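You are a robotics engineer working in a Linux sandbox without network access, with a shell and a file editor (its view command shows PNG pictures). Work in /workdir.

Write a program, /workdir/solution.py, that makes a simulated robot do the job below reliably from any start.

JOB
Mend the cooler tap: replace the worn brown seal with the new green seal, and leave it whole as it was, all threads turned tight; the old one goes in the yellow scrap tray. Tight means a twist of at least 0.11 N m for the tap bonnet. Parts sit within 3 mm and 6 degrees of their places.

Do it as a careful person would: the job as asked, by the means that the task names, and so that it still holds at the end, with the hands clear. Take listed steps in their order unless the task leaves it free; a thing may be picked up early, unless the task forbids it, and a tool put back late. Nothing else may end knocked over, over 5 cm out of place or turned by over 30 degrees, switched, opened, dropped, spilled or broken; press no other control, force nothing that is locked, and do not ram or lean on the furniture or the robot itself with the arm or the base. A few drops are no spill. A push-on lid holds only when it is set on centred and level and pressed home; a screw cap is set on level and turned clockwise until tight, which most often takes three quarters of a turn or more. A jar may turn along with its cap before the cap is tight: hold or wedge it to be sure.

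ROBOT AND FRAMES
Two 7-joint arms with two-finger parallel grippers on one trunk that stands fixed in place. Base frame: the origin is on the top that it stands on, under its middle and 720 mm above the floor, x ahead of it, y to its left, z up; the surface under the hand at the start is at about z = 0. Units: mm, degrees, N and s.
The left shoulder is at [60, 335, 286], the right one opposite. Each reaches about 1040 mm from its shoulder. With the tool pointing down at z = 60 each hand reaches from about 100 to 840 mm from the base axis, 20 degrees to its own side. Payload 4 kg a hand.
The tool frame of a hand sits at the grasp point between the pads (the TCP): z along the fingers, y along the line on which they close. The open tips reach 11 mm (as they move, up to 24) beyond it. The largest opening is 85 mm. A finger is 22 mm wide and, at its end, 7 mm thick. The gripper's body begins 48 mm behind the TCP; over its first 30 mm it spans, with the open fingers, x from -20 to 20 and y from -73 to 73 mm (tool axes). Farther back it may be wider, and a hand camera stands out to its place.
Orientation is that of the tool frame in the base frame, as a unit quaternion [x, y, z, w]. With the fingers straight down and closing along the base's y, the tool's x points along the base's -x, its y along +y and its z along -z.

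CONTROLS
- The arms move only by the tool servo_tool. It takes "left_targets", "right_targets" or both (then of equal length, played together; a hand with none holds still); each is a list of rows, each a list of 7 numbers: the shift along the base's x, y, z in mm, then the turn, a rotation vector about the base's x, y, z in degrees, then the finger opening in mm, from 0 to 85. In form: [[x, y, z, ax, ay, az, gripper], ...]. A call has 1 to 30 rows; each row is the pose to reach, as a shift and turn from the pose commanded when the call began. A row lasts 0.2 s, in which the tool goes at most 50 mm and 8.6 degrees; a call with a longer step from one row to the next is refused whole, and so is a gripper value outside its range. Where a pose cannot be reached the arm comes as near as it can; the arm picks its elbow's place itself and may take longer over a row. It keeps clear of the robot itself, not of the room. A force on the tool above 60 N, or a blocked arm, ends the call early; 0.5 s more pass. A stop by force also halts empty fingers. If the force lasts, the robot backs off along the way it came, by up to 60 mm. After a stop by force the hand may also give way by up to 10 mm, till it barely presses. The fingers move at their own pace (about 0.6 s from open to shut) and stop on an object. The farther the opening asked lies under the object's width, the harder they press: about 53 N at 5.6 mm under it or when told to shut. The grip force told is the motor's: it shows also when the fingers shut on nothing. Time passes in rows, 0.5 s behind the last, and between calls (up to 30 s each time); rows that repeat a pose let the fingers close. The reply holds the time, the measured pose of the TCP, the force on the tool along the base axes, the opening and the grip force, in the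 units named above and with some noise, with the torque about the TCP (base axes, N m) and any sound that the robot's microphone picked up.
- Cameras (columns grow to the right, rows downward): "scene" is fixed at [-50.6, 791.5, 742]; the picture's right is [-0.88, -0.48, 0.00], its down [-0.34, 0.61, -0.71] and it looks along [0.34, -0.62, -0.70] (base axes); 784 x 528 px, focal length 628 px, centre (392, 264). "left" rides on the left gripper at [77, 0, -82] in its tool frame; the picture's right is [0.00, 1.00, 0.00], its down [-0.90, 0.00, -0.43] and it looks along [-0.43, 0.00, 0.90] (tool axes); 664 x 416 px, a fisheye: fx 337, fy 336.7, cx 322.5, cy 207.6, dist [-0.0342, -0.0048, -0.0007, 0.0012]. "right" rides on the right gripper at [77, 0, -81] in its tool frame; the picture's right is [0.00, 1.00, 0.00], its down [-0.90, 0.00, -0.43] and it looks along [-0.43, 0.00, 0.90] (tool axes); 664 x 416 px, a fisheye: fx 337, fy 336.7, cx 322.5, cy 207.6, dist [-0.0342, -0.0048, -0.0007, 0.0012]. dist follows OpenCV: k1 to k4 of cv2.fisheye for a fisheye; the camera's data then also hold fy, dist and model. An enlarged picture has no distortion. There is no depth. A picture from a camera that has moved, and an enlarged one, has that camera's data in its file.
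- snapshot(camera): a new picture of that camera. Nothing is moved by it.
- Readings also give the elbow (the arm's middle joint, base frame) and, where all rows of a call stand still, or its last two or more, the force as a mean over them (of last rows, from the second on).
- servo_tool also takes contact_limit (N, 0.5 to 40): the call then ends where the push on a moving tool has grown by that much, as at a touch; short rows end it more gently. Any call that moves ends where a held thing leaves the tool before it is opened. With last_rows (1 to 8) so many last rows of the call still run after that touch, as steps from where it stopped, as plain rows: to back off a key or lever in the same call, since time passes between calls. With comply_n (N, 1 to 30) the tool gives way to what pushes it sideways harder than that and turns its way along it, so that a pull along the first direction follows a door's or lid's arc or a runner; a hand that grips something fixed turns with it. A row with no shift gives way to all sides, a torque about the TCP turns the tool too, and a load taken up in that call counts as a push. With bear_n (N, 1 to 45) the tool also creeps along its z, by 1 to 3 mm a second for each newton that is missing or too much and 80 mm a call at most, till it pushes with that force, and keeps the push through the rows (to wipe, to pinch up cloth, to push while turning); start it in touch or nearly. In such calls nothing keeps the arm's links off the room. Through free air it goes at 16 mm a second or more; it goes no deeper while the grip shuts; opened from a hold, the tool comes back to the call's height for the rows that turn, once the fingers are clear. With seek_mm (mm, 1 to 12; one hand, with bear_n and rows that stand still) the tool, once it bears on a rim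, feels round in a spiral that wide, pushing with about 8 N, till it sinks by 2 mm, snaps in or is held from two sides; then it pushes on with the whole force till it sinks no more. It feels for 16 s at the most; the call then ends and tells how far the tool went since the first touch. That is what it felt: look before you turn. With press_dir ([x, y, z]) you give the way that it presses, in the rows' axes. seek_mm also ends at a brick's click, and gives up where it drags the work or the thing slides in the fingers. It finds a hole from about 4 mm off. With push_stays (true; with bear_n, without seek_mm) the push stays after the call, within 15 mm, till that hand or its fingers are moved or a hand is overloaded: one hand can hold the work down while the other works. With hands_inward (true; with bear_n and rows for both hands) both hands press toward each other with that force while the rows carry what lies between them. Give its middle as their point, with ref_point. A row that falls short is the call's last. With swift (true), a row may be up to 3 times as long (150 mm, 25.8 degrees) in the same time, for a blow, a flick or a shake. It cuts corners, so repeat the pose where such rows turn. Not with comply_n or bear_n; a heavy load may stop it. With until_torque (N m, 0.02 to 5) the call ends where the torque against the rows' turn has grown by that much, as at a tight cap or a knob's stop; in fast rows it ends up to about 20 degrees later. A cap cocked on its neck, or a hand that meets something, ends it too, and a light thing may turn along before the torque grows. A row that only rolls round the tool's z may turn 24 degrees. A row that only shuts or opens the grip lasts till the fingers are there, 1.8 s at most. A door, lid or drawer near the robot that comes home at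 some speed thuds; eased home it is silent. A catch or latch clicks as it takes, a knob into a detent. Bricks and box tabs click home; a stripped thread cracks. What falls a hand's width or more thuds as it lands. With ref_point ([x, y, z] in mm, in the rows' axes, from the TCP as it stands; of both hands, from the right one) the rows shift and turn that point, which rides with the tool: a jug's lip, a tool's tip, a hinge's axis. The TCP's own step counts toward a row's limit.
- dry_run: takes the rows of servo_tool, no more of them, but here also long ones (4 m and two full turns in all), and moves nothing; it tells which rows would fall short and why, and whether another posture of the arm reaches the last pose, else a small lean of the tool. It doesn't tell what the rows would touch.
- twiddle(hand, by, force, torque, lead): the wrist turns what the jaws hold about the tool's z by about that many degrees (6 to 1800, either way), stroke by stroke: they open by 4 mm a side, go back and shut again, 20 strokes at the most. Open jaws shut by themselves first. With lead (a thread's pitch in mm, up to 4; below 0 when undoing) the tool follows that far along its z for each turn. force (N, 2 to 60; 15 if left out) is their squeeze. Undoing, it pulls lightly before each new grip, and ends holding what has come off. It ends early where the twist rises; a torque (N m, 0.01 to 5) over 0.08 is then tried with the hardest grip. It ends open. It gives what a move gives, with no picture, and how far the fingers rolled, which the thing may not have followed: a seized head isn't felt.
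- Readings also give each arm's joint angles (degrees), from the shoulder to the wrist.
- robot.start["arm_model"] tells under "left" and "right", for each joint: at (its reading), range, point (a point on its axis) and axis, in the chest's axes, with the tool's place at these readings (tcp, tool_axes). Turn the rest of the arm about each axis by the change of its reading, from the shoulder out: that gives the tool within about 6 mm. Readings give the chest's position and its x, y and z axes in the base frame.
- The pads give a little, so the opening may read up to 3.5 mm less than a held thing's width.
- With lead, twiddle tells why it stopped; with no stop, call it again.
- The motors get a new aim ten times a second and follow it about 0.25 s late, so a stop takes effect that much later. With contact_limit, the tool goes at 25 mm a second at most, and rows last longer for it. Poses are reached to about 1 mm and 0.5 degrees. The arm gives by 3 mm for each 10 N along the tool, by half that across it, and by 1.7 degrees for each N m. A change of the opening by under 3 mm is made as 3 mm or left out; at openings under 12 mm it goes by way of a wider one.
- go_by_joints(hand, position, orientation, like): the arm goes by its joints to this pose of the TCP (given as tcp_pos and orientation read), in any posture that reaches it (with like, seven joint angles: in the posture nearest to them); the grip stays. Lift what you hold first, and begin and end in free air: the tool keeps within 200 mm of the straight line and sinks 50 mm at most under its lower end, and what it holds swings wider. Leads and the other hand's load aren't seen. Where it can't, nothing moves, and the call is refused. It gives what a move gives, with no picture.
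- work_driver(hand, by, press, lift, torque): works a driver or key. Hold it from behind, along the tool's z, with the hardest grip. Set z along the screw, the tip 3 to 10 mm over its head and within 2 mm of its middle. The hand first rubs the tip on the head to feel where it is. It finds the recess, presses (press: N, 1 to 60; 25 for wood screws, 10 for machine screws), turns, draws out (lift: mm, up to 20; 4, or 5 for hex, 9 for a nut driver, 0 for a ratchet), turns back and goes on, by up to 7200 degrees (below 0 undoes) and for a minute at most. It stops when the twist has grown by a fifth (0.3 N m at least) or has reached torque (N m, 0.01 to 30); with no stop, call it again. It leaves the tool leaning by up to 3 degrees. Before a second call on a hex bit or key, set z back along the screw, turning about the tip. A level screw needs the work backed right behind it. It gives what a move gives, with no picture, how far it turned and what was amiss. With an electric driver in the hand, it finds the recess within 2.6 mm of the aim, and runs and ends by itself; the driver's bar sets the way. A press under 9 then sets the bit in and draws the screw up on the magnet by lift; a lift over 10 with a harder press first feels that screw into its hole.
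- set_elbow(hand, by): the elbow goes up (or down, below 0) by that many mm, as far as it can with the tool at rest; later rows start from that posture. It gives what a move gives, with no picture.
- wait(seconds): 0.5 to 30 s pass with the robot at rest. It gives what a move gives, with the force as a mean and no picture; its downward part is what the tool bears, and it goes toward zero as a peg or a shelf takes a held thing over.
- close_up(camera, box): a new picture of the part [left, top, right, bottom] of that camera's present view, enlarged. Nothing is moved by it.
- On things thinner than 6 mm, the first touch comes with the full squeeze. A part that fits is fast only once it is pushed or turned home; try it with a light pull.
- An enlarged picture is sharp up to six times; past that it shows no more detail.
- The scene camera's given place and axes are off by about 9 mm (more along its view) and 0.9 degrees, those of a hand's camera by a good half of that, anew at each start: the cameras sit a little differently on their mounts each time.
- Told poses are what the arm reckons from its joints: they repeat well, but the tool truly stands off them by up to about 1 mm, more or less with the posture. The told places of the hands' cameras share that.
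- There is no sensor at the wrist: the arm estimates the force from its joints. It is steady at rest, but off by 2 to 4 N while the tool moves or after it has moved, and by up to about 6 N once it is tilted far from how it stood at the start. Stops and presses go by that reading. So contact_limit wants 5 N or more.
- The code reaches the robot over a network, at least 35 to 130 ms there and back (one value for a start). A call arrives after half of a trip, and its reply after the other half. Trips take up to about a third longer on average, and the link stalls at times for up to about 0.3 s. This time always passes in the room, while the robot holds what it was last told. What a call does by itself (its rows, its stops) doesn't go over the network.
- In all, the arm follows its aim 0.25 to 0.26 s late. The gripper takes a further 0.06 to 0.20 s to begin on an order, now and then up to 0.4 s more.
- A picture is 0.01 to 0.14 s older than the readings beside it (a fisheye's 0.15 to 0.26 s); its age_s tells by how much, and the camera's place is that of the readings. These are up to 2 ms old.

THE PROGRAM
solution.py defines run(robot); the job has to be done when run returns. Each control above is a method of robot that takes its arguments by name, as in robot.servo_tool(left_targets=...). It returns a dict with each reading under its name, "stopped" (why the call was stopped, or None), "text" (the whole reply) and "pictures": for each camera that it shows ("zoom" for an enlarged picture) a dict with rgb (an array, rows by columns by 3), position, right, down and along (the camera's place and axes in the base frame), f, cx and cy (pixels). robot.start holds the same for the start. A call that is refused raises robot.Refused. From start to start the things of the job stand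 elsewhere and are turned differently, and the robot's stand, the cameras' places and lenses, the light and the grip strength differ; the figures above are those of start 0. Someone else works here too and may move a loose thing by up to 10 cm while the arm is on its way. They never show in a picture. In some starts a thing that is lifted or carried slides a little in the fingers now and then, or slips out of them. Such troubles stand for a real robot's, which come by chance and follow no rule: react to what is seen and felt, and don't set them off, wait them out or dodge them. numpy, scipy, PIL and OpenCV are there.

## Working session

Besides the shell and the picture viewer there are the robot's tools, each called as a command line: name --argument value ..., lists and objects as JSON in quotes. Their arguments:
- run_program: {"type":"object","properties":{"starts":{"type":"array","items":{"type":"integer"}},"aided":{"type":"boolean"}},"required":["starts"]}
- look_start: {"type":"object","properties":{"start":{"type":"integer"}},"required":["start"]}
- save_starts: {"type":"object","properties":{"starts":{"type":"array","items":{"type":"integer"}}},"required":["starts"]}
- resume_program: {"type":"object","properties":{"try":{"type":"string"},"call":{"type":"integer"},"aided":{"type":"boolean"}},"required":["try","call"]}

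Start 0 reads:
time: 0.0
left_tcp_pos: [373.6, 503.2, 329.3]
left_orientation: [0.001, 1.0, 0.0, 0.0]
left_ft_force: [0.0, 0.0, 0.0]
left_torque: [0.0, 0.0, 0.0]
left_grip_width: 85.3
left_grasp_force: 0.0
left_joint angles: [0.9, 7.1, 34.6, 95.8, -4.1, 78.4, -145.7]
left_elbow: [115.8, 336.0, 703.1]
right_tcp_pos: [372.1, 56.9, 335.1]
right_orientation: [0.001, 1.0, 0.001, 0.0]
right_ft_force: [0.0, 0.0, 0.0]
right_torque: [0.0, 0.0, 0.0]
right_grip_width: 85.3
right_grasp_force: 0.0
right_joint angles: [51.8, 25.8, 1.4, 67.9, -0.6, 86.3, 129.5]
right_elbow: [177.0, -189.9, 665.1]
chest position: [0.0, -0.2, 285.7]
chest axes: [[1.0, -0.0004, 0.0], [0.0004, 1.0, 0.0], [0.0, 0.0, 1.0]]
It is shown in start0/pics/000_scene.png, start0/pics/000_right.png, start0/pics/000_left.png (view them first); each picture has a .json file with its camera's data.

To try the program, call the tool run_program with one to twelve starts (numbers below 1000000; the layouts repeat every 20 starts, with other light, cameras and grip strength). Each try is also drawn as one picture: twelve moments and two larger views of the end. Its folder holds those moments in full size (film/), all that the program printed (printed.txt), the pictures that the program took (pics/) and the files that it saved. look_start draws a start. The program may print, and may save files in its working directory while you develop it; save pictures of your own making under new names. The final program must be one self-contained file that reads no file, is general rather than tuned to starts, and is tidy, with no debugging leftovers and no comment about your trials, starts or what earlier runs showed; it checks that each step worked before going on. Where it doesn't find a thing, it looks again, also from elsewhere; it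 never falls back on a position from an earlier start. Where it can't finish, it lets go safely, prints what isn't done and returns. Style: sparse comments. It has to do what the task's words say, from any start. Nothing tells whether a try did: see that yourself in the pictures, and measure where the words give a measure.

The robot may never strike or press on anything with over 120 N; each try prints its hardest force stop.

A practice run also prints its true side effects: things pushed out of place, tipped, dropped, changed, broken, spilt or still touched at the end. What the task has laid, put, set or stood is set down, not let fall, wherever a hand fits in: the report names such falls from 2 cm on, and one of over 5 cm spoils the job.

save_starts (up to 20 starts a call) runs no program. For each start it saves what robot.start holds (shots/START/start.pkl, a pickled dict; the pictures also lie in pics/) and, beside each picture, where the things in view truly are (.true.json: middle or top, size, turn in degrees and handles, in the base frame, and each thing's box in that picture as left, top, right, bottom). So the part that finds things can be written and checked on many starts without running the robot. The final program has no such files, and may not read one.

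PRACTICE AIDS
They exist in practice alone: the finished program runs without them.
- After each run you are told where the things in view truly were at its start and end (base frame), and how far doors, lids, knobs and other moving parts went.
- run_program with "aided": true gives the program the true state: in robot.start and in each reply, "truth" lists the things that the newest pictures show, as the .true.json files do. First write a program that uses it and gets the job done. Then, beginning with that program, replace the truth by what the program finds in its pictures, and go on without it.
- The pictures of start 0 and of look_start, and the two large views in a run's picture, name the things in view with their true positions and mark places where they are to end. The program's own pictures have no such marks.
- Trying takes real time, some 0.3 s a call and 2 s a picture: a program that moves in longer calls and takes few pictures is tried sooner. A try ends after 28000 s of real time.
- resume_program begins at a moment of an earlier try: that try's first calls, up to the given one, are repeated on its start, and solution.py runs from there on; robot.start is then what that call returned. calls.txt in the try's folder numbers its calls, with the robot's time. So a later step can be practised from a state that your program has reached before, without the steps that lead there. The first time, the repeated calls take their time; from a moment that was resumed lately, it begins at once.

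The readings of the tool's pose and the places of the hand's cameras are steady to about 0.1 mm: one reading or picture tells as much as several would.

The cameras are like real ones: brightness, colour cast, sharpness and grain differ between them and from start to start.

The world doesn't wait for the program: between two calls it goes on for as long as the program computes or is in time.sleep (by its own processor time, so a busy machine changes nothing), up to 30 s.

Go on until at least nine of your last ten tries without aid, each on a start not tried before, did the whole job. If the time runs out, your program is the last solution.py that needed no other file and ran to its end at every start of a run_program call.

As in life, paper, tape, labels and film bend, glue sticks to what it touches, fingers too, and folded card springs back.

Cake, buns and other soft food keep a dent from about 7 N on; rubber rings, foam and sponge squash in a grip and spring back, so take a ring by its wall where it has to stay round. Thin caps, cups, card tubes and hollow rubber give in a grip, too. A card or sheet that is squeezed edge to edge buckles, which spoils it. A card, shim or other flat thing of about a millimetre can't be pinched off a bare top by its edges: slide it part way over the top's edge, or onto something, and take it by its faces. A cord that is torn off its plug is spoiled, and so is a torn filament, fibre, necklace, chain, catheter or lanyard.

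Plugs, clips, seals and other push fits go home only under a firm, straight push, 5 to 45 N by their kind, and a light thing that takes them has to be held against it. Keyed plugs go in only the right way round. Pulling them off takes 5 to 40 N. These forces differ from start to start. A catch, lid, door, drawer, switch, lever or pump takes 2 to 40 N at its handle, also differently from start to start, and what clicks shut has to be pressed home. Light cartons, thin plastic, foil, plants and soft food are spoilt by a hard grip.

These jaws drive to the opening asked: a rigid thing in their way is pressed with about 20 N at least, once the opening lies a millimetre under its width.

```bash
cd /workdir; ls -laR . | head -50; cat start0/pics/*.json; nproc; python3 -c "import cv2,scipy,numpy;print(cv2.__version__,scipy.__version__,numpy.__version__)"
```

```text
.:
total 16
drwxr-xr-x  4 agent agent 4096 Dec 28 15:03 .
drwxr-xr-x 22 root  root  4096 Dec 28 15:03 ..
drwxr-xr-x  2 agent agent 4096 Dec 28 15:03 pics
drwxr-xr-x  3 agent agent 4096 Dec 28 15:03 start0

./pics:
total 8
drwxr-xr-x 2 agent agent 4096 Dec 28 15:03 .
drwxr-xr-x 4 agent agent 4096 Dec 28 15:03 ..

./start0:
total 12
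drwxr-xr-x 3 agent agent 4096 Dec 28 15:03 .
drwxr-xr-x 4 agent agent 4096 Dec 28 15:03 ..
drwxr-xr-x 2 agent agent 4096 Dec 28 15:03 pics

./start0/pics:
total 1420
drwxr-xr-x 2 agent agent   4096 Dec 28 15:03 .
drwxr-xr-x 3 agent agent   4096 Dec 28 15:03 ..
-rw-r--r-- 1 agent agent    272 Jan  1  1970 000_left.json
-rw-r--r-- 1 agent agent 357085 Jan  1  1970 000_left.png
-rw-r--r-- 1 agent agent    270 Jan  1  1970 000_right.json
-rw-r--r-- 1 agent agent 397445 Jan  1  1970 000_right.png
-rw-r--r-- 1 agent agent    196 Jan  1  1970 000_scene.json
-rw-r--r-- 1 agent agent 670629 Jan  1  1970 000_scene.png
{"position": [296.4, 503.5, 411.6], "right": [0.0012, 1.0, -0.0008], "down": [0.9033, -0.0008, 0.4291], "along": [0.4291, -0.0013, -0.9033], "f": 337.0, "cx": 322.5, "cy": 207.6, "fy": 336.7, "dist": [-0.0342, -0.0048, -0.0007, 0.0012], "model": "fisheye", "age_s": 0.205}{"position": [294.8, 56.6, 417.7], "right": [0.0015, 1.0, 0.0002], "down": [0.9024, -0.0015, 0.4307], "along": [0.4307, -0.0004, -0.9024], "f": 337.0, "cx": 322.5, "cy": 207.6, "fy": 336.7, "dist": [-0.0342, -0.0048, -0.0007, 0.0012], "model": "fisheye", "age_s": 0.197}{"position": [-50.6, 791.5, 742.0], "right": [-0.8756, -0.4831, 0.0], "down": [-0.3386, 0.6137, -0.7133], "along": [0.3446, -0.6245, -0.7009], "f": 627.5, "cx": 392.0, "cy": 264.0, "age_s": 0.034}2
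4.12.0 1.16.1 2.3.5
```

View /workdir/start0/pics/000_scene.png

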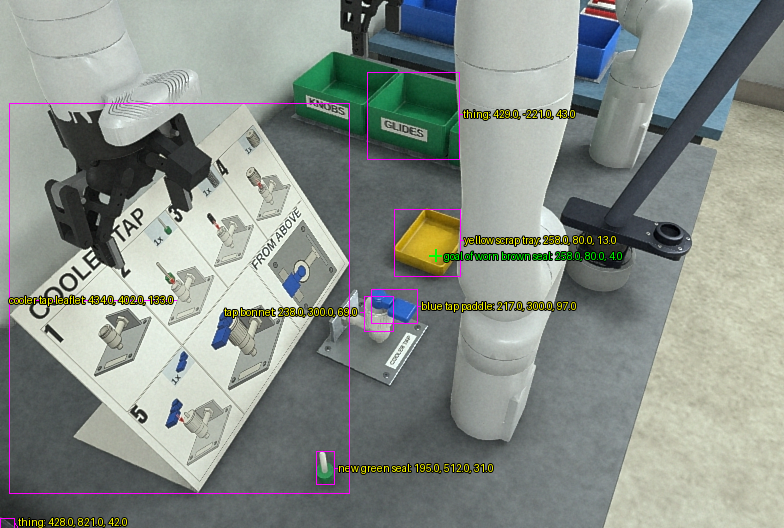

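View /workdir/start0/pics/000_right.png

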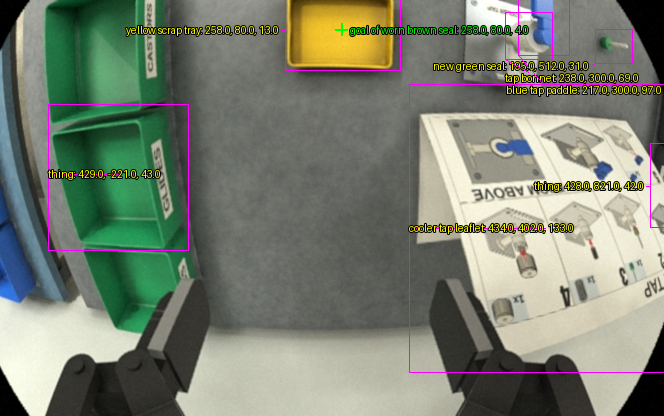

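View /workdir/start0/pics/000_left.png

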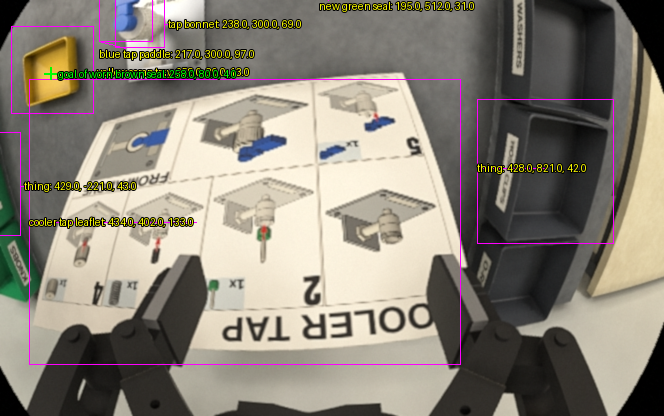

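save_starts --starts '[0,1,2,3,4,5,6,7,8,9,10,11,12,13,14,15,16,17,18,19]'

```text
shots/0: start.pkl, pics/000_scene.true.json, pics/000_right.true.json, pics/000_left.true.json
shots/1: start.pkl, pics/000_scene.true.json, pics/000_right.true.json, pics/000_left.true.json
shots/2: start.pkl, pics/000_scene.true.json, pics/000_right.true.json, pics/000_left.true.json
shots/3: start.pkl, pics/000_scene.true.json, pics/000_right.true.json, pics/000_left.true.json
shots/4: start.pkl, pics/000_scene.true.json, pics/000_right.true.json, pics/000_left.true.json
shots/5: start.pkl, pics/000_scene.true.json, pics/000_right.true.json, pics/000_left.true.json
shots/6: start.pkl, pics/000_scene.true.json, pics/000_right.true.json, pics/000_left.true.json
shots/7: start.pkl, pics/000_scene.true.json, pics/000_right.true.json, pics/000_left.true.json
shots/8: start.pkl, pics/000_scene.true.json, pics/000_right.true.json, pics/000_left.true.json
shots/9: start.pkl, pics/000_scene.true.json, pics/000_right.true.json, pics/000_left.true.json
shots/10: start.pkl, pics/000_scene.true.json, pics/000_right.true.json, pics/000_left.true.json
shots/11: start.pkl, pics/000_scene.true.json, pics/000_right.true.json, pics/000_left.true.json
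shots/12: start.pkl, pics/000_scene.true.json, pics/000_right.true.json, pics/000_left.true.json
shots/13: start.pkl, pics/000_scene.true.json, pics/000_right.true.json, pics/000_left.true.json
shots/14: start.pkl, pics/000_scene.true.json, pics/000_right.true.json, pics/000_left.true.json
shots/15: start.pkl, pics/000_scene.true.json, pics/000_right.true.json, pics/000_left.true.json
shots/16: start.pkl, pics/000_scene.true.json, pics/000_right.true.json, pics/000_left.true.json
shots/17: start.pkl, pics/000_scene.true.json, pics/000_right.true.json, pics/000_left.true.json
shots/18: start.pkl, pics/000_scene.true.json, pics/000_right.true.json, pics/000_left.true.json
shots/19: start.pkl, pics/000_scene.true.json, pics/000_right.true.json, pics/000_left.true.json
```

```bash
cd /workdir; ls -R shots | head -30; cat shots/0/pics/*scene.true.json
```

```text
shots:
0
1
10
11
12
13
14
15
16
17
18
19
2
3
4
5
6
7
8
9

shots/0:
pics
start.pkl

shots/0/pics:
000_left.json
000_left.png
000_left.true.json
{"time_s": 0.0, "things": [{"name": "new green seal", "centre": [195.0, 512.0, 31.0], "size": [21.0, 21.0, 61.0], "yaw": -97.0, "tilt": 0, "foot_top_z": [0.0, 61.0], "box": [316, 451, 334, 484]}, {"name": "tap bonnet", "centre": [238.0, 300.0, 69.0], "size": [39.0, 39.0, 34.0], "yaw": -90.0, "tilt": 0, "foot_top_z": [52.0, 87.0], "box": [364, 296, 393, 331]}, {"name": "blue tap paddle", "centre": [217.0, 300.0, 97.0], "size": [30.0, 62.0, 20.0], "yaw": -90.0, "tilt": 0, "foot_top_z": [87.0, 107.0], "box": [371, 289, 417, 323]}, {"name": "yellow scrap tray inside", "top": [258.0, 80.0, 4.0], "size": [108.0, 78.0], "yaw": -90.0}, {"name": "cooler tap leaflet", "centre": [434.0, 402.0, 133.0], "size": [420.0, 193.0, 265.0], "yaw": -84.0, "tilt": 0, "foot_top_z": [0.0, 265.0], "box":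 [9, 103, 349, 493]}, {"name": "yellow scrap tray", "centre": [258.0, 80.0, 13.0], "size": [120.0, 90.0, 25.0], "yaw": -90.0, "tilt": 0, "foot_top_z": [0.0, 25.0], "box": [394, 209, 460, 276]}, {"name": "thing", "centre": [429.0, -221.0, 43.0], "size": [169.0, 159.0, 79.0], "yaw": 180.0, "tilt": 1, "foot_top_z": [0.0, 85.0], "box": [367, 72, 459, 159]}, {"name": "thing", "centre": [428.0, 821.0, 42.0], "size": [169.0, 162.0, 78.0], "yaw": 180.0, "tilt": 1, "foot_top_z": [2.0, 83.0], "box": [0, 518, 14, 528]}]}
```

```bash
cd /workdir; cat > summ.py <<'E'
import json,pickle,glob
for s in range(20):
    d={}
    for c in ['scene','left','right']:
        for t in json.load(open(f'shots/{s}/pics/000_{c}.true.json'))['things']:
            d.setdefault(t['name'],dict(t,cams=''))['cams']+=c[0]
    st=pickle.load(open(f'shots/{s}/start.pkl','rb'))
    print(s,st['left_tcp_pos'],st['right_tcp_pos'],st['pictures']['scene']['position'],st['chest position'])
    for k,t in d.items():
        if k in('thing','yellow scrap tray inside'):continue
        print('   ',k,t.get('centre'),t['size'],t['yaw'],t.get('foot_top_z'),t['cams'])
print(st.keys()); print(st['text']); print(st['arm_model'])
E
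python3 summ.py
python3 -c "
from PIL import Image
for k in range(2):
  W=Image.new('RGB',(784*3*2//3,528*4*2//3))
  for i in range(10):
    W.paste(Image.open(f'shots/{k*10+i}/pics/000_scene.png').resize((522,352)),((i%3)*522,(i//3)*352))
  W.save(f'm{k}.png')
"
```

```text
0 [373.6, 503.2, 329.3] [372.1, 56.9, 335.1] [-50.6 791.5 742. ] [0.0, -0.2, 285.7]
    new green seal [195.0, 512.0, 31.0] [21.0, 21.0, 61.0] -97.0 [0.0, 61.0] slr
    tap bonnet [238.0, 300.0, 69.0] [39.0, 39.0, 34.0] -90.0 [52.0, 87.0] slr
    blue tap paddle [217.0, 300.0, 97.0] [30.0, 62.0, 20.0] -90.0 [87.0, 107.0] slr
    cooler tap leaflet [434.0, 402.0, 133.0] [420.0, 193.0, 265.0] -84.0 [0.0, 265.0] slr
    yellow scrap tray [258.0, 80.0, 13.0] [120.0, 90.0, 25.0] -90.0 [0.0, 25.0] slr
1 [426.1, 172.2, 350.0] [429.4, -166.3, 279.4] [ -83.1 -108.8  947.6] [-0.0, 0.0, 285.9]
    new green seal [199.0, 183.0, 31.0] [21.0, 21.0, 61.0] 133.0 [0.0, 61.0] slr
    tap bonnet [188.0, 0.0, 69.0] [39.0, 39.0, 34.0] -90.0 [52.0, 87.0] slr
    blue tap paddle [167.0, 0.0, 97.0] [30.0, 62.0, 20.0] -90.0 [87.0, 107.0] slr
    cooler tap leaflet [532.0, -87.0, 133.0] [420.0, 193.0, 265.0] -89.0 [0.0, 265.0] slr
    yellow scrap tray [208.0, -220.0, 13.0] [120.0, 90.0, 25.0] -90.0 [0.0, 25.0] slr
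2 [444.7, 116.2, 326.1] [411.1, -205.4, 378.5] [ 829.9 -302.5 1203.9] [0.0, -0.1, 285.7]
    new green seal [444.0, -33.0, 31.0] [21.0, 21.0, 61.0] -104.0 [0.0, 61.0] slr
    tap bonnet [350.0, -62.0, 69.0] [39.0, 39.0, 34.0] 0.0 [52.0, 87.0] slr
    blue tap paddle [350.0, -83.0, 97.0] [30.0, 62.0, 20.0] 0.0 [87.0, 107.0] slr
    cooler tap leaflet [401.0, 229.0, 133.0] [420.0, 193.0, 265.0] 16.0 [0.0, 265.0] slr
    yellow scrap tray [570.0, -42.0, 13.0] [120.0, 90.0, 25.0] 0.0 [0.0, 25.0] slr
3 [439.7, 135.5, 285.1] [455.0, -297.5, 280.6] [ 288.9 -217.5  934.2] [0.0, 0.1, 285.7]
    new green seal [175.0, 21.0, 31.0] [21.0, 21.0, 61.0] 116.0 [0.0, 61.0] slr
    tap bonnet [350.0, -62.0, 69.0] [39.0, 39.0, 34.0] 0.0 [52.0, 87.0] slr
    blue tap paddle [350.0, -83.0, 97.0] [30.0, 62.0, 20.0] 0.0 [87.0, 107.0] slr
    cooler tap leaflet [433.0, 213.0, 133.0] [420.0, 193.0, 265.0] -15.0 [0.0, 265.0] slr
    yellow scrap tray [570.0, -42.0, 13.0] [120.0, 90.0, 25.0] 0.0 [0.0, 25.0] slr
4 [439.9, 631.5, 318.3] [373.8, 44.1, 331.6] [ -90.2 1015.4  633.1] [0.1, -0.1, 285.8]
    new green seal [162.0, 453.0, 31.0] [21.0, 21.0, 61.0] 162.0 [0.0, 61.0] slr
    tap bonnet [238.0, 300.0, 69.0] [39.0, 39.0, 34.0] -90.0 [52.0, 87.0] slr
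    blue tap paddle [217.0, 300.0, 97.0] [30.0, 62.0, 20.0] -90.0 [87.0, 107.0] slr
    cooler tap leaflet [436.0, 397.0, 133.0] [420.0, 193.0, 265.0] -94.0 [0.0, 265.0] slr
    yellow scrap tray [258.0, 80.0, 13.0] [120.0, 90.0, 25.0] -90.0 [0.0, 25.0] slr
5 [434.1, 452.5, 386.1] [375.5, 21.5, 355.2] [ 69.3 112.7 952. ] [-0.1, -0.1, 285.7]
    new green seal [206.0, 414.0, 31.0] [21.0, 21.0, 61.0] 152.0 [0.0, 61.0] slr
    tap bonnet [288.0, 300.0, 69.0] [39.0, 39.0, 34.0] -90.0 [52.0, 87.0] slr
    blue tap paddle [267.0, 300.0, 97.0] [30.0, 62.0, 20.0] -90.0 [87.0, 107.0] slr
    cooler tap leaflet [526.0, 396.0, 133.0] [420.0, 193.0, 265.0] -72.0 [0.0, 265.0] slr
    yellow scrap tray [308.0, 80.0, 13.0] [120.0, 90.0, 25.0] -90.0 [0.0, 25.0] slr
6 [410.5, 474.7, 280.4] [372.0, 53.8, 277.0] [-67.  215.1 925.9] [-0.0, -0.0, 286.0]
    new green seal [406.0, 329.0, 31.0] [21.0, 21.0, 61.0] 110.0 [0.0, 61.0] slr
    tap bonnet [288.0, 300.0, 69.0] [39.0, 39.0, 34.0] -90.0 [52.0, 87.0] slr
    blue tap paddle [267.0, 300.0, 97.0] [30.0, 62.0, 20.0] -90.0 [87.0, 107.0] slr
    yellow scrap tray [308.0, 80.0, 13.0] [120.0, 90.0, 25.0] -90.0 [0.0, 25.0] slr
    cooler tap leaflet [567.0, 337.0, 133.0] [420.0, 193.0, 265.0] -93.0 [0.0, 265.0] slr
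7 [543.4, -12.2, 289.6] [433.1, -453.3, 383.9] [  -8.  -533.2  994.2] [0.1, -0.1, 285.9]
    new green seal [391.0, -167.0, 31.0] [21.0, 21.0, 61.0] -125.0 [0.0, 61.0] slr
    tap bonnet [238.0, -350.0, 69.0] [39.0, 39.0, 34.0] -90.0 [52.0, 87.0] slr
    blue tap paddle [217.0, -350.0, 97.0] [30.0, 62.0, 20.0] -90.0 [87.0, 107.0] slr
    cooler tap leaflet [529.0, -280.0, 133.0] [420.0, 193.0, 265.0] -91.0 [0.0, 265.0] slr
    yellow scrap tray [258.0, -570.0, 13.0] [120.0, 90.0, 25.0] -90.0 [0.0, 25.0] slr
8 [337.3, 467.5, 372.2] [375.9, 13.2, 332.5] [ -93.2  146.8 1022.9] [0.1, 0.1, 285.6]
    new green seal [99.0, 215.0, 31.0] [21.0, 21.0, 61.0] 94.0 [0.0, 61.0] slr
    tap bonnet [288.0, 300.0, 69.0] [39.0, 39.0, 34.0] -90.0 [52.0, 87.0] slr
    blue tap paddle [267.0, 300.0, 97.0] [30.0, 62.0, 20.0] -90.0 [87.0, 107.0] slr
    yellow scrap tray [308.0, 80.0, 13.0] [120.0, 90.0, 25.0] -90.0 [0.0, 25.0] slr
    cooler tap leaflet [577.0, 367.0, 133.0] [420.0, 193.0, 265.0] -106.0 [0.0, 265.0] slr
9 [438.8, 137.5, 295.6] [430.6, -163.5, 286.8] [-124.7  -81.1  929.7] [0.0, -0.1, 285.8]
    new green seal [196.0, 195.0, 31.0] [21.0, 21.0, 61.0] -30.0 [0.0, 61.0] slr
    tap bonnet [188.0, 0.0, 69.0] [39.0, 39.0, 34.0] -90.0 [52.0, 87.0] slr
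    blue tap paddle [167.0, 0.0, 97.0] [30.0, 62.0, 20.0] -90.0 [87.0, 107.0] slr
    cooler tap leaflet [526.0, -112.0, 133.0] [420.0, 193.0, 265.0] -93.0 [0.0, 265.0] slr
    yellow scrap tray [208.0, -220.0, 13.0] [120.0, 90.0, 25.0] -90.0 [0.0, 25.0] slr
10 [540.7, -52.4, 301.6] [500.7, -560.7, 278.3] [-216.6 -266.  1287. ] [0.1, 0.1, 286.0]
    new green seal [225.0, 11.0, 31.0] [21.0, 21.0, 61.0] 110.0 [0.0, 61.0] slr
    tap bonnet [288.0, -200.0, 69.0] [39.0, 39.0, 34.0] -90.0 [52.0, 87.0] slr
    blue tap paddle [267.0, -200.0, 97.0] [30.0, 62.0, 20.0] -90.0 [87.0, 107.0] slr
    cooler tap leaflet [509.0, -128.0, 133.0] [420.0, 193.0, 265.0] -73.0 [0.0, 265.0] slr
11 [445.6, 114.4, 295.6] [465.2, -280.4, 336.5] [-246.  -264.4  583.6] [-0.1, 0.0, 285.9]
    new green seal [165.0, -83.0, 31.0] [21.0, 21.0, 61.0] 141.0 [0.0, 61.0] slr
    tap bonnet [350.0, -62.0, 69.0] [39.0, 39.0, 34.0] 0.0 [52.0, 87.0] slr
    blue tap paddle [350.0, -83.0, 97.0] [30.0, 62.0, 20.0] 0.0 [87.0, 107.0] slr
    cooler tap leaflet [337.0, 202.0, 133.0] [420.0, 193.0, 265.0] 2.0 [0.0, 265.0] slr
    yellow scrap tray [570.0, -42.0, 13.0] [120.0, 90.0, 25.0] 0.0 [0.0, 25.0] slr
12 [537.8, 78.5, 336.5] [397.0, -233.7, 382.3] [ 779.2 -425.9 1236.4] [-0.1, -0.1, 285.8]
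    new green seal [358.0, -167.0, 31.0] [21.0, 21.0, 61.0] -79.0 [0.0, 61.0] slr
    tap bonnet [350.0, -62.0, 69.0] [39.0, 39.0, 34.0] 0.0 [52.0, 87.0] slr
    blue tap paddle [350.0, -83.0, 97.0] [30.0, 62.0, 20.0] 0.0 [87.0, 107.0] slr
    cooler tap leaflet [450.0, 174.0, 133.0] [420.0, 193.0, 265.0] 11.0 [0.0, 265.0] slr
    yellow scrap tray [570.0, -42.0, 13.0] [120.0, 90.0, 25.0] 0.0 [0.0, 25.0] slr
13 [361.2, 104.8, 356.1] [366.6, -277.1, 351.3] [ 202.9 -222.1  919.9] [0.2, 0.1, 285.6]
    new green seal [234.0, -54.0, 31.0] [21.0, 21.0, 61.0] 153.0 [0.0, 61.0] slr
    tap bonnet [350.0, -62.0, 69.0] [39.0, 39.0, 34.0] 0.0 [52.0, 87.0] slr
    blue tap paddle [350.0, -83.0, 97.0] [30.0, 62.0, 20.0] 0.0 [87.0, 107.0] slr
    cooler tap leaflet [467.0, 236.0, 133.0] [420.0, 193.0, 265.0] -18.0 [0.0, 265.0] slr
    yellow scrap tray [570.0, -42.0, 13.0] [120.0, 90.0, 25.0] 0.0 [0.0, 25.0] slr
14 [449.8, 550.3, 357.6] [373.0, 51.8, 302.4] [175.9 902.3 791.6] [0.1, -0.1, 285.8]
    new green seal [119.0, 276.0, 31.0] [21.0, 21.0, 61.0] -124.0 [0.0, 61.0] slr
    tap bonnet [238.0, 300.0, 69.0] [39.0, 39.0, 34.0] -90.0 [52.0, 87.0] slr
    blue tap paddle [217.0, 300.0, 97.0] [30.0, 62.0, 20.0] -90.0 [87.0, 107.0] slr
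    yellow scrap tray [258.0, 80.0, 13.0] [120.0, 90.0, 25.0] -90.0 [0.0, 25.0] slr
    cooler tap leaflet [498.0, 284.0, 133.0] [420.0, 193.0, 265.0] -108.0 [0.0, 265.0] slr
15 [388.4, 551.3, 385.6] [374.8, 35.7, 256.2] [ 73.3 187.6 992.7] [0.1, 0.1, 285.8]
    new green seal [172.0, 206.0, 31.0] [21.0, 21.0, 61.0] 148.0 [0.0, 61.0] slr
    tap bonnet [288.0, 300.0, 69.0] [39.0, 39.0, 34.0] -90.0 [52.0, 87.0] slr
    blue tap paddle [267.0, 300.0, 97.0] [30.0, 62.0, 20.0] -90.0 [87.0, 107.0] slr
    yellow scrap tray [308.0, 80.0, 13.0] [120.0, 90.0, 25.0] -90.0 [0.0, 25.0] slr
    cooler tap leaflet [534.0, 385.0, 133.0] [420.0, 193.0, 265.0] -77.0 [0.0, 265.0] slr
16 [361.6, 105.8, 368.4] [463.1, -386.1, 331.6] [ -18.4 -205.3  857.9] [0.2, -0.1, 285.7]
    new green seal [360.0, -188.0, 31.0] [21.0, 21.0, 61.0] -52.0 [0.0, 61.0] slr
    tap bonnet [350.0, -62.0, 69.0] [39.0, 39.0, 34.0] 0.0 [52.0, 87.0] slr
    blue tap paddle [350.0, -83.0, 97.0] [30.0, 62.0, 20.0] 0.0 [87.0, 107.0] slr
    cooler tap leaflet [473.0, 248.0, 133.0] [420.0, 193.0, 265.0] -21.0 [0.0, 265.0] slr
    yellow scrap tray [570.0, -42.0, 13.0] [120.0, 90.0, 25.0] 0.0 [0.0, 25.0] slr
17 [439.4, 134.9, 308.3] [428.6, -166.8, 310.6] [ -66.8 -125.7  930.1] [-0.2, 0.1, 285.8]
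    new green seal [203.0, 181.0, 31.0] [21.0, 21.0, 61.0] 121.0 [0.0, 61.0] slr
    tap bonnet [188.0, 0.0, 69.0] [39.0, 39.0, 34.0] -90.0 [52.0, 87.0] slr
    blue tap paddle [167.0, 0.0, 97.0] [30.0, 62.0, 20.0] -90.0 [87.0, 107.0] slr
    cooler tap leaflet [470.0, -119.0, 133.0] [420.0, 193.0, 265.0] -110.0 [0.0, 265.0] slr
    yellow scrap tray [208.0, -220.0, 13.0] [120.0, 90.0, 25.0] -90.0 [0.0, 25.0] slr
18 [369.3, 71.7, 350.5] [464.9, -281.7, 329.2] [ 578.8 -315.4  901.4] [0.0, -0.0, 285.9]
    new green seal [223.0, -22.0, 31.0] [21.0, 21.0, 61.0] -98.0 [0.0, 61.0] slr
    tap bonnet [350.0, -62.0, 69.0] [39.0, 39.0, 34.0] 0.0 [52.0, 87.0] slr
    blue tap paddle [350.0, -83.0, 97.0] [30.0, 62.0, 20.0] 0.0 [87.0, 107.0] slr
    cooler tap leaflet [415.0, 197.0, 133.0] [420.0, 193.0, 265.0] 15.0 [0.0, 265.0] slr
    yellow scrap tray [570.0, -42.0, 13.0] [120.0, 90.0, 25.0] 0.0 [0.0, 25.0] slr
19 [414.9, 469.8, 324.3] [376.2, 10.1, 375.5] [-258.5 -406.5  945. ] [-0.1, -0.1, 285.9]
    new green seal [343.0, 461.0, 31.0] [21.0, 21.0, 61.0] -41.0 [0.0, 61.0] slr
    tap bonnet [288.0, 300.0, 69.0] [39.0, 39.0, 34.0] -90.0 [52.0, 87.0] slr
    blue tap paddle [267.0, 300.0, 97.0] [30.0, 62.0, 20.0] -90.0 [87.0, 107.0] slr
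    cooler tap leaflet [596.0, 259.0, 133.0] [420.0, 193.0, 265.0] -92.0 [0.0, 265.0] slr
    yellow scrap tray [308.0, 80.0, 13.0] [120.0, 90.0, 25.0] -90.0 [0.0, 25.0] slr
dict_keys(['stopped', 'text', 'time', 'left_tcp_pos', 'left_orientation', 'left_ft_force', 'left_torque', 'left_grip_width', 'left_grasp_force', 'left_joint angles', 'left_elbow', 'right_tcp_pos', 'right_orientation', 'right_ft_force', 'right_torque', 'right_grip_width', 'right_grasp_force', 'right_joint angles', 'right_elbow', 'chest position', 'chest axes', 'pictures', 'arm_model'])
time: 0.0
left_tcp_pos: [414.9, 469.8, 324.3]
left_orientation: [0.0, 1.0, 0.0, -0.001]
left_ft_force: [0.0, 0.0, 0.0]
left_torque: [0.0, 0.0, 0.0]
left_grip_width: 85.3
left_grasp_force: 0.0
left_joint angles: [29.7, 16.5, 67.7, 93.5, -15.3, 80.5, -140.2]
left_elbow: [172.9, 276.2, 688.0]
right_tcp_pos: [376.2, 10.1, 375.5]
right_orientation: [0.0, 1.0, 0.0, 0.0]
right_ft_force: [0.0, 0.0, 0.0]
right_torque: [0.0, 0.0, 0.0]
right_grip_width: 85.3
right_grasp_force: 0.1
right_joint angles: [48.7, 20.9, 2.8, 68.0, -1.0, 91.2, 133.9]
right_elbow: [163.0, -221.1, 679.0]
chest position: [-0.1, -0.1, 285.9]
chest axes: [[1.0, 0.0, 0.0], [0.0, 1.0, 0.0], [0.0, 0.0, 1.0]]
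{'left': {'at': [29.66, 16.46, 67.7, 93.49, -15.35, 80.48, -140.21], 'range': [[-175.0, 175.0], [-126.0, 126.0], [-175.0, 175.0], [2.0, 145.0], [-175.0, 175.0], [-117.0, 117.0], [-175.0, 175.0]], 'point': [[60.0, 330.0, -128.3], [62.7, 334.7, 0.0], [117.6, 310.7, 201.8], [173.1, 276.3, 401.9], [334.8, 403.0, 365.7], [415.1, 469.7, 348.1], [415.1, 469.7, 180.6]], 'axis': [[0.0, 0.0, -1.0], [0.4948, 0.869, 0.0], [0.2462, -0.1402, 0.959], [-0.5833, 0.7688, 0.2621], [0.7576, 0.6313, -0.1658], [-0.64, 0.7684, 0.0012], [-0.0011, 0.0006, -1.0]], 'slides': [False, False, False, False, False, False, False], 'tcp': [414.9, 469.8, 38.6], 'tool_axes': [[-1.0, -0.0001, 0.0011], [-0.0001, 1.0, 0.0006], [-0.0011, 0.0006, -1.0]]}, 'right': {'at': [48.68, 20.89, 2.8, 67.98, -0.98, 91.19, 133.88], 'range': [[-175.0, 175.0], [-126.0, 126.0], [-175.0, 175.0], [2.0, 145.0], [-175.0, 175.0], [-117.0, 117.0], [-175.0, 175.0]], 'point': [[60.0, -330.0, -128.3], [64.0, -333.5, 0.0], [118.4, -281.4, 196.6], [163.3, -220.6, 393.0], [303.2, -66.1, 397.1], [376.6, 10.3, 399.2], [376.4, 10.3, 231.7]], 'axis': [[0.0, 0.0, 1.0], [-0.751, 0.6603, 0.0], [-0.2355, -0.2678, -0.9343], [-0.72, 0.6937, -0.0174], [-0.6934, -0.7202, -0.02], [-0.7204, 0.6936, -0.0003], [0.0004, 0.0008, 1.0]], 'slides': [False, False, False, False, False, False, False], 'tcp': [376.3, 10.2, 89.7], 'tool_axes': [[-1.0, 0.0007, 0.0004], [0.0007, 1.0, -0.0008], [-0.0004, -0.0008, -1.0]]}}
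```

View /workdir/m0.png

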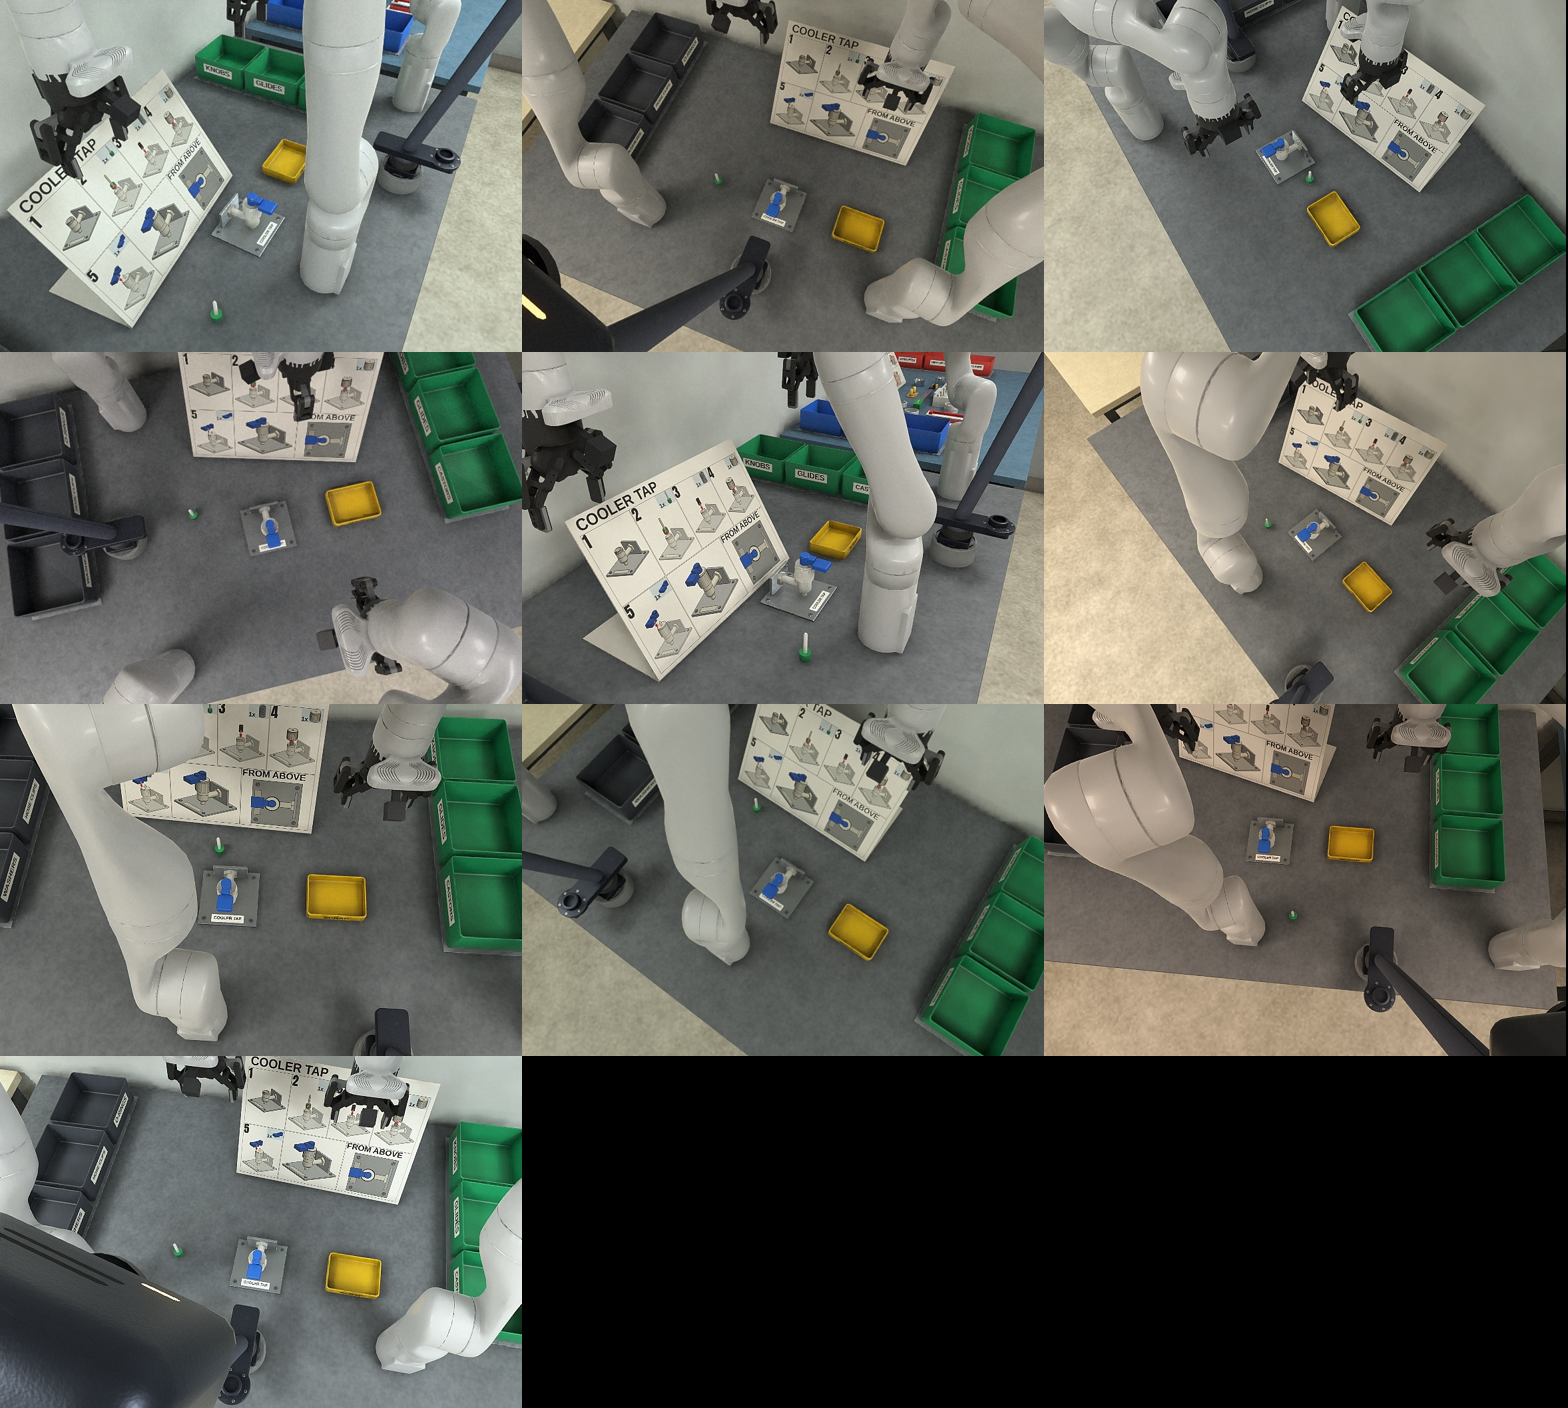

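View /workdir/m1.png

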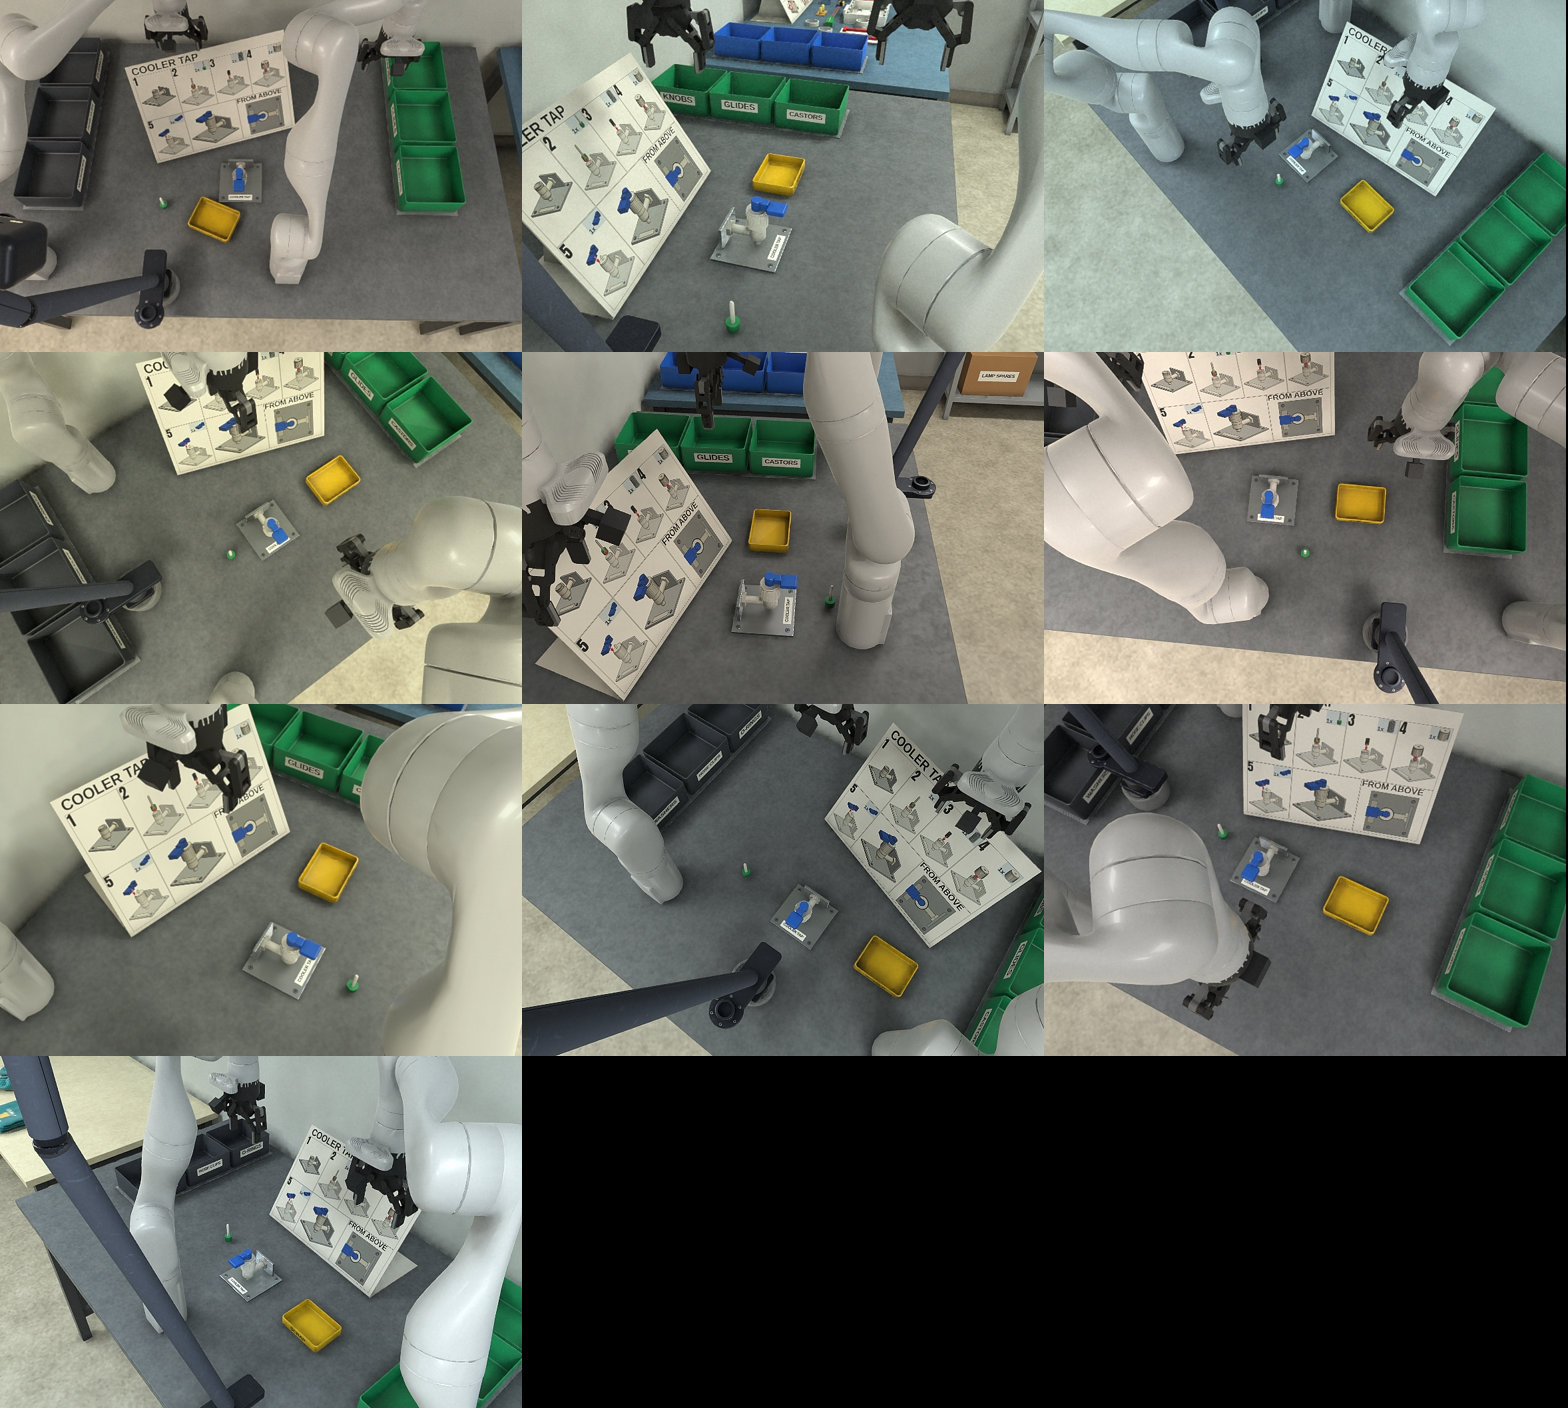

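```bash
cd /workdir; cat > solution.py <<'E'
import numpy as np
from PIL import Image
def run(robot):
    s=robot.start
    print(s.get('truth'))
    tr=s['truth']
    print(type(tr))
    def z(name,box):
        r=robot.close_up(camera='scene',box=box)
        p=r['pictures']['zoom']
        print({k:v for k,v in p.items() if k!='rgb'},p['rgb'].shape, r['text'][-300:])
        Image.fromarray(p['rgb']).save(name+'.png')
    if s['left_tcp_pos'][1]>600:
        z('a',[100,230,230,350]); z('b',[180,190,310,310]); z('c',[240,160,360,290]); z('d',[290,130,400,260]); z('e',[145,340,275,470]); z('f',[240,290,370,420]); z('g',[320,240,430,370]); z('h',[350,290,480,410]); z('i',[395,410,455,475])
    else:
        z('h',[275,290,415,415]); z('i',[280,440,350,510])
E
```

```text
(no output)
```

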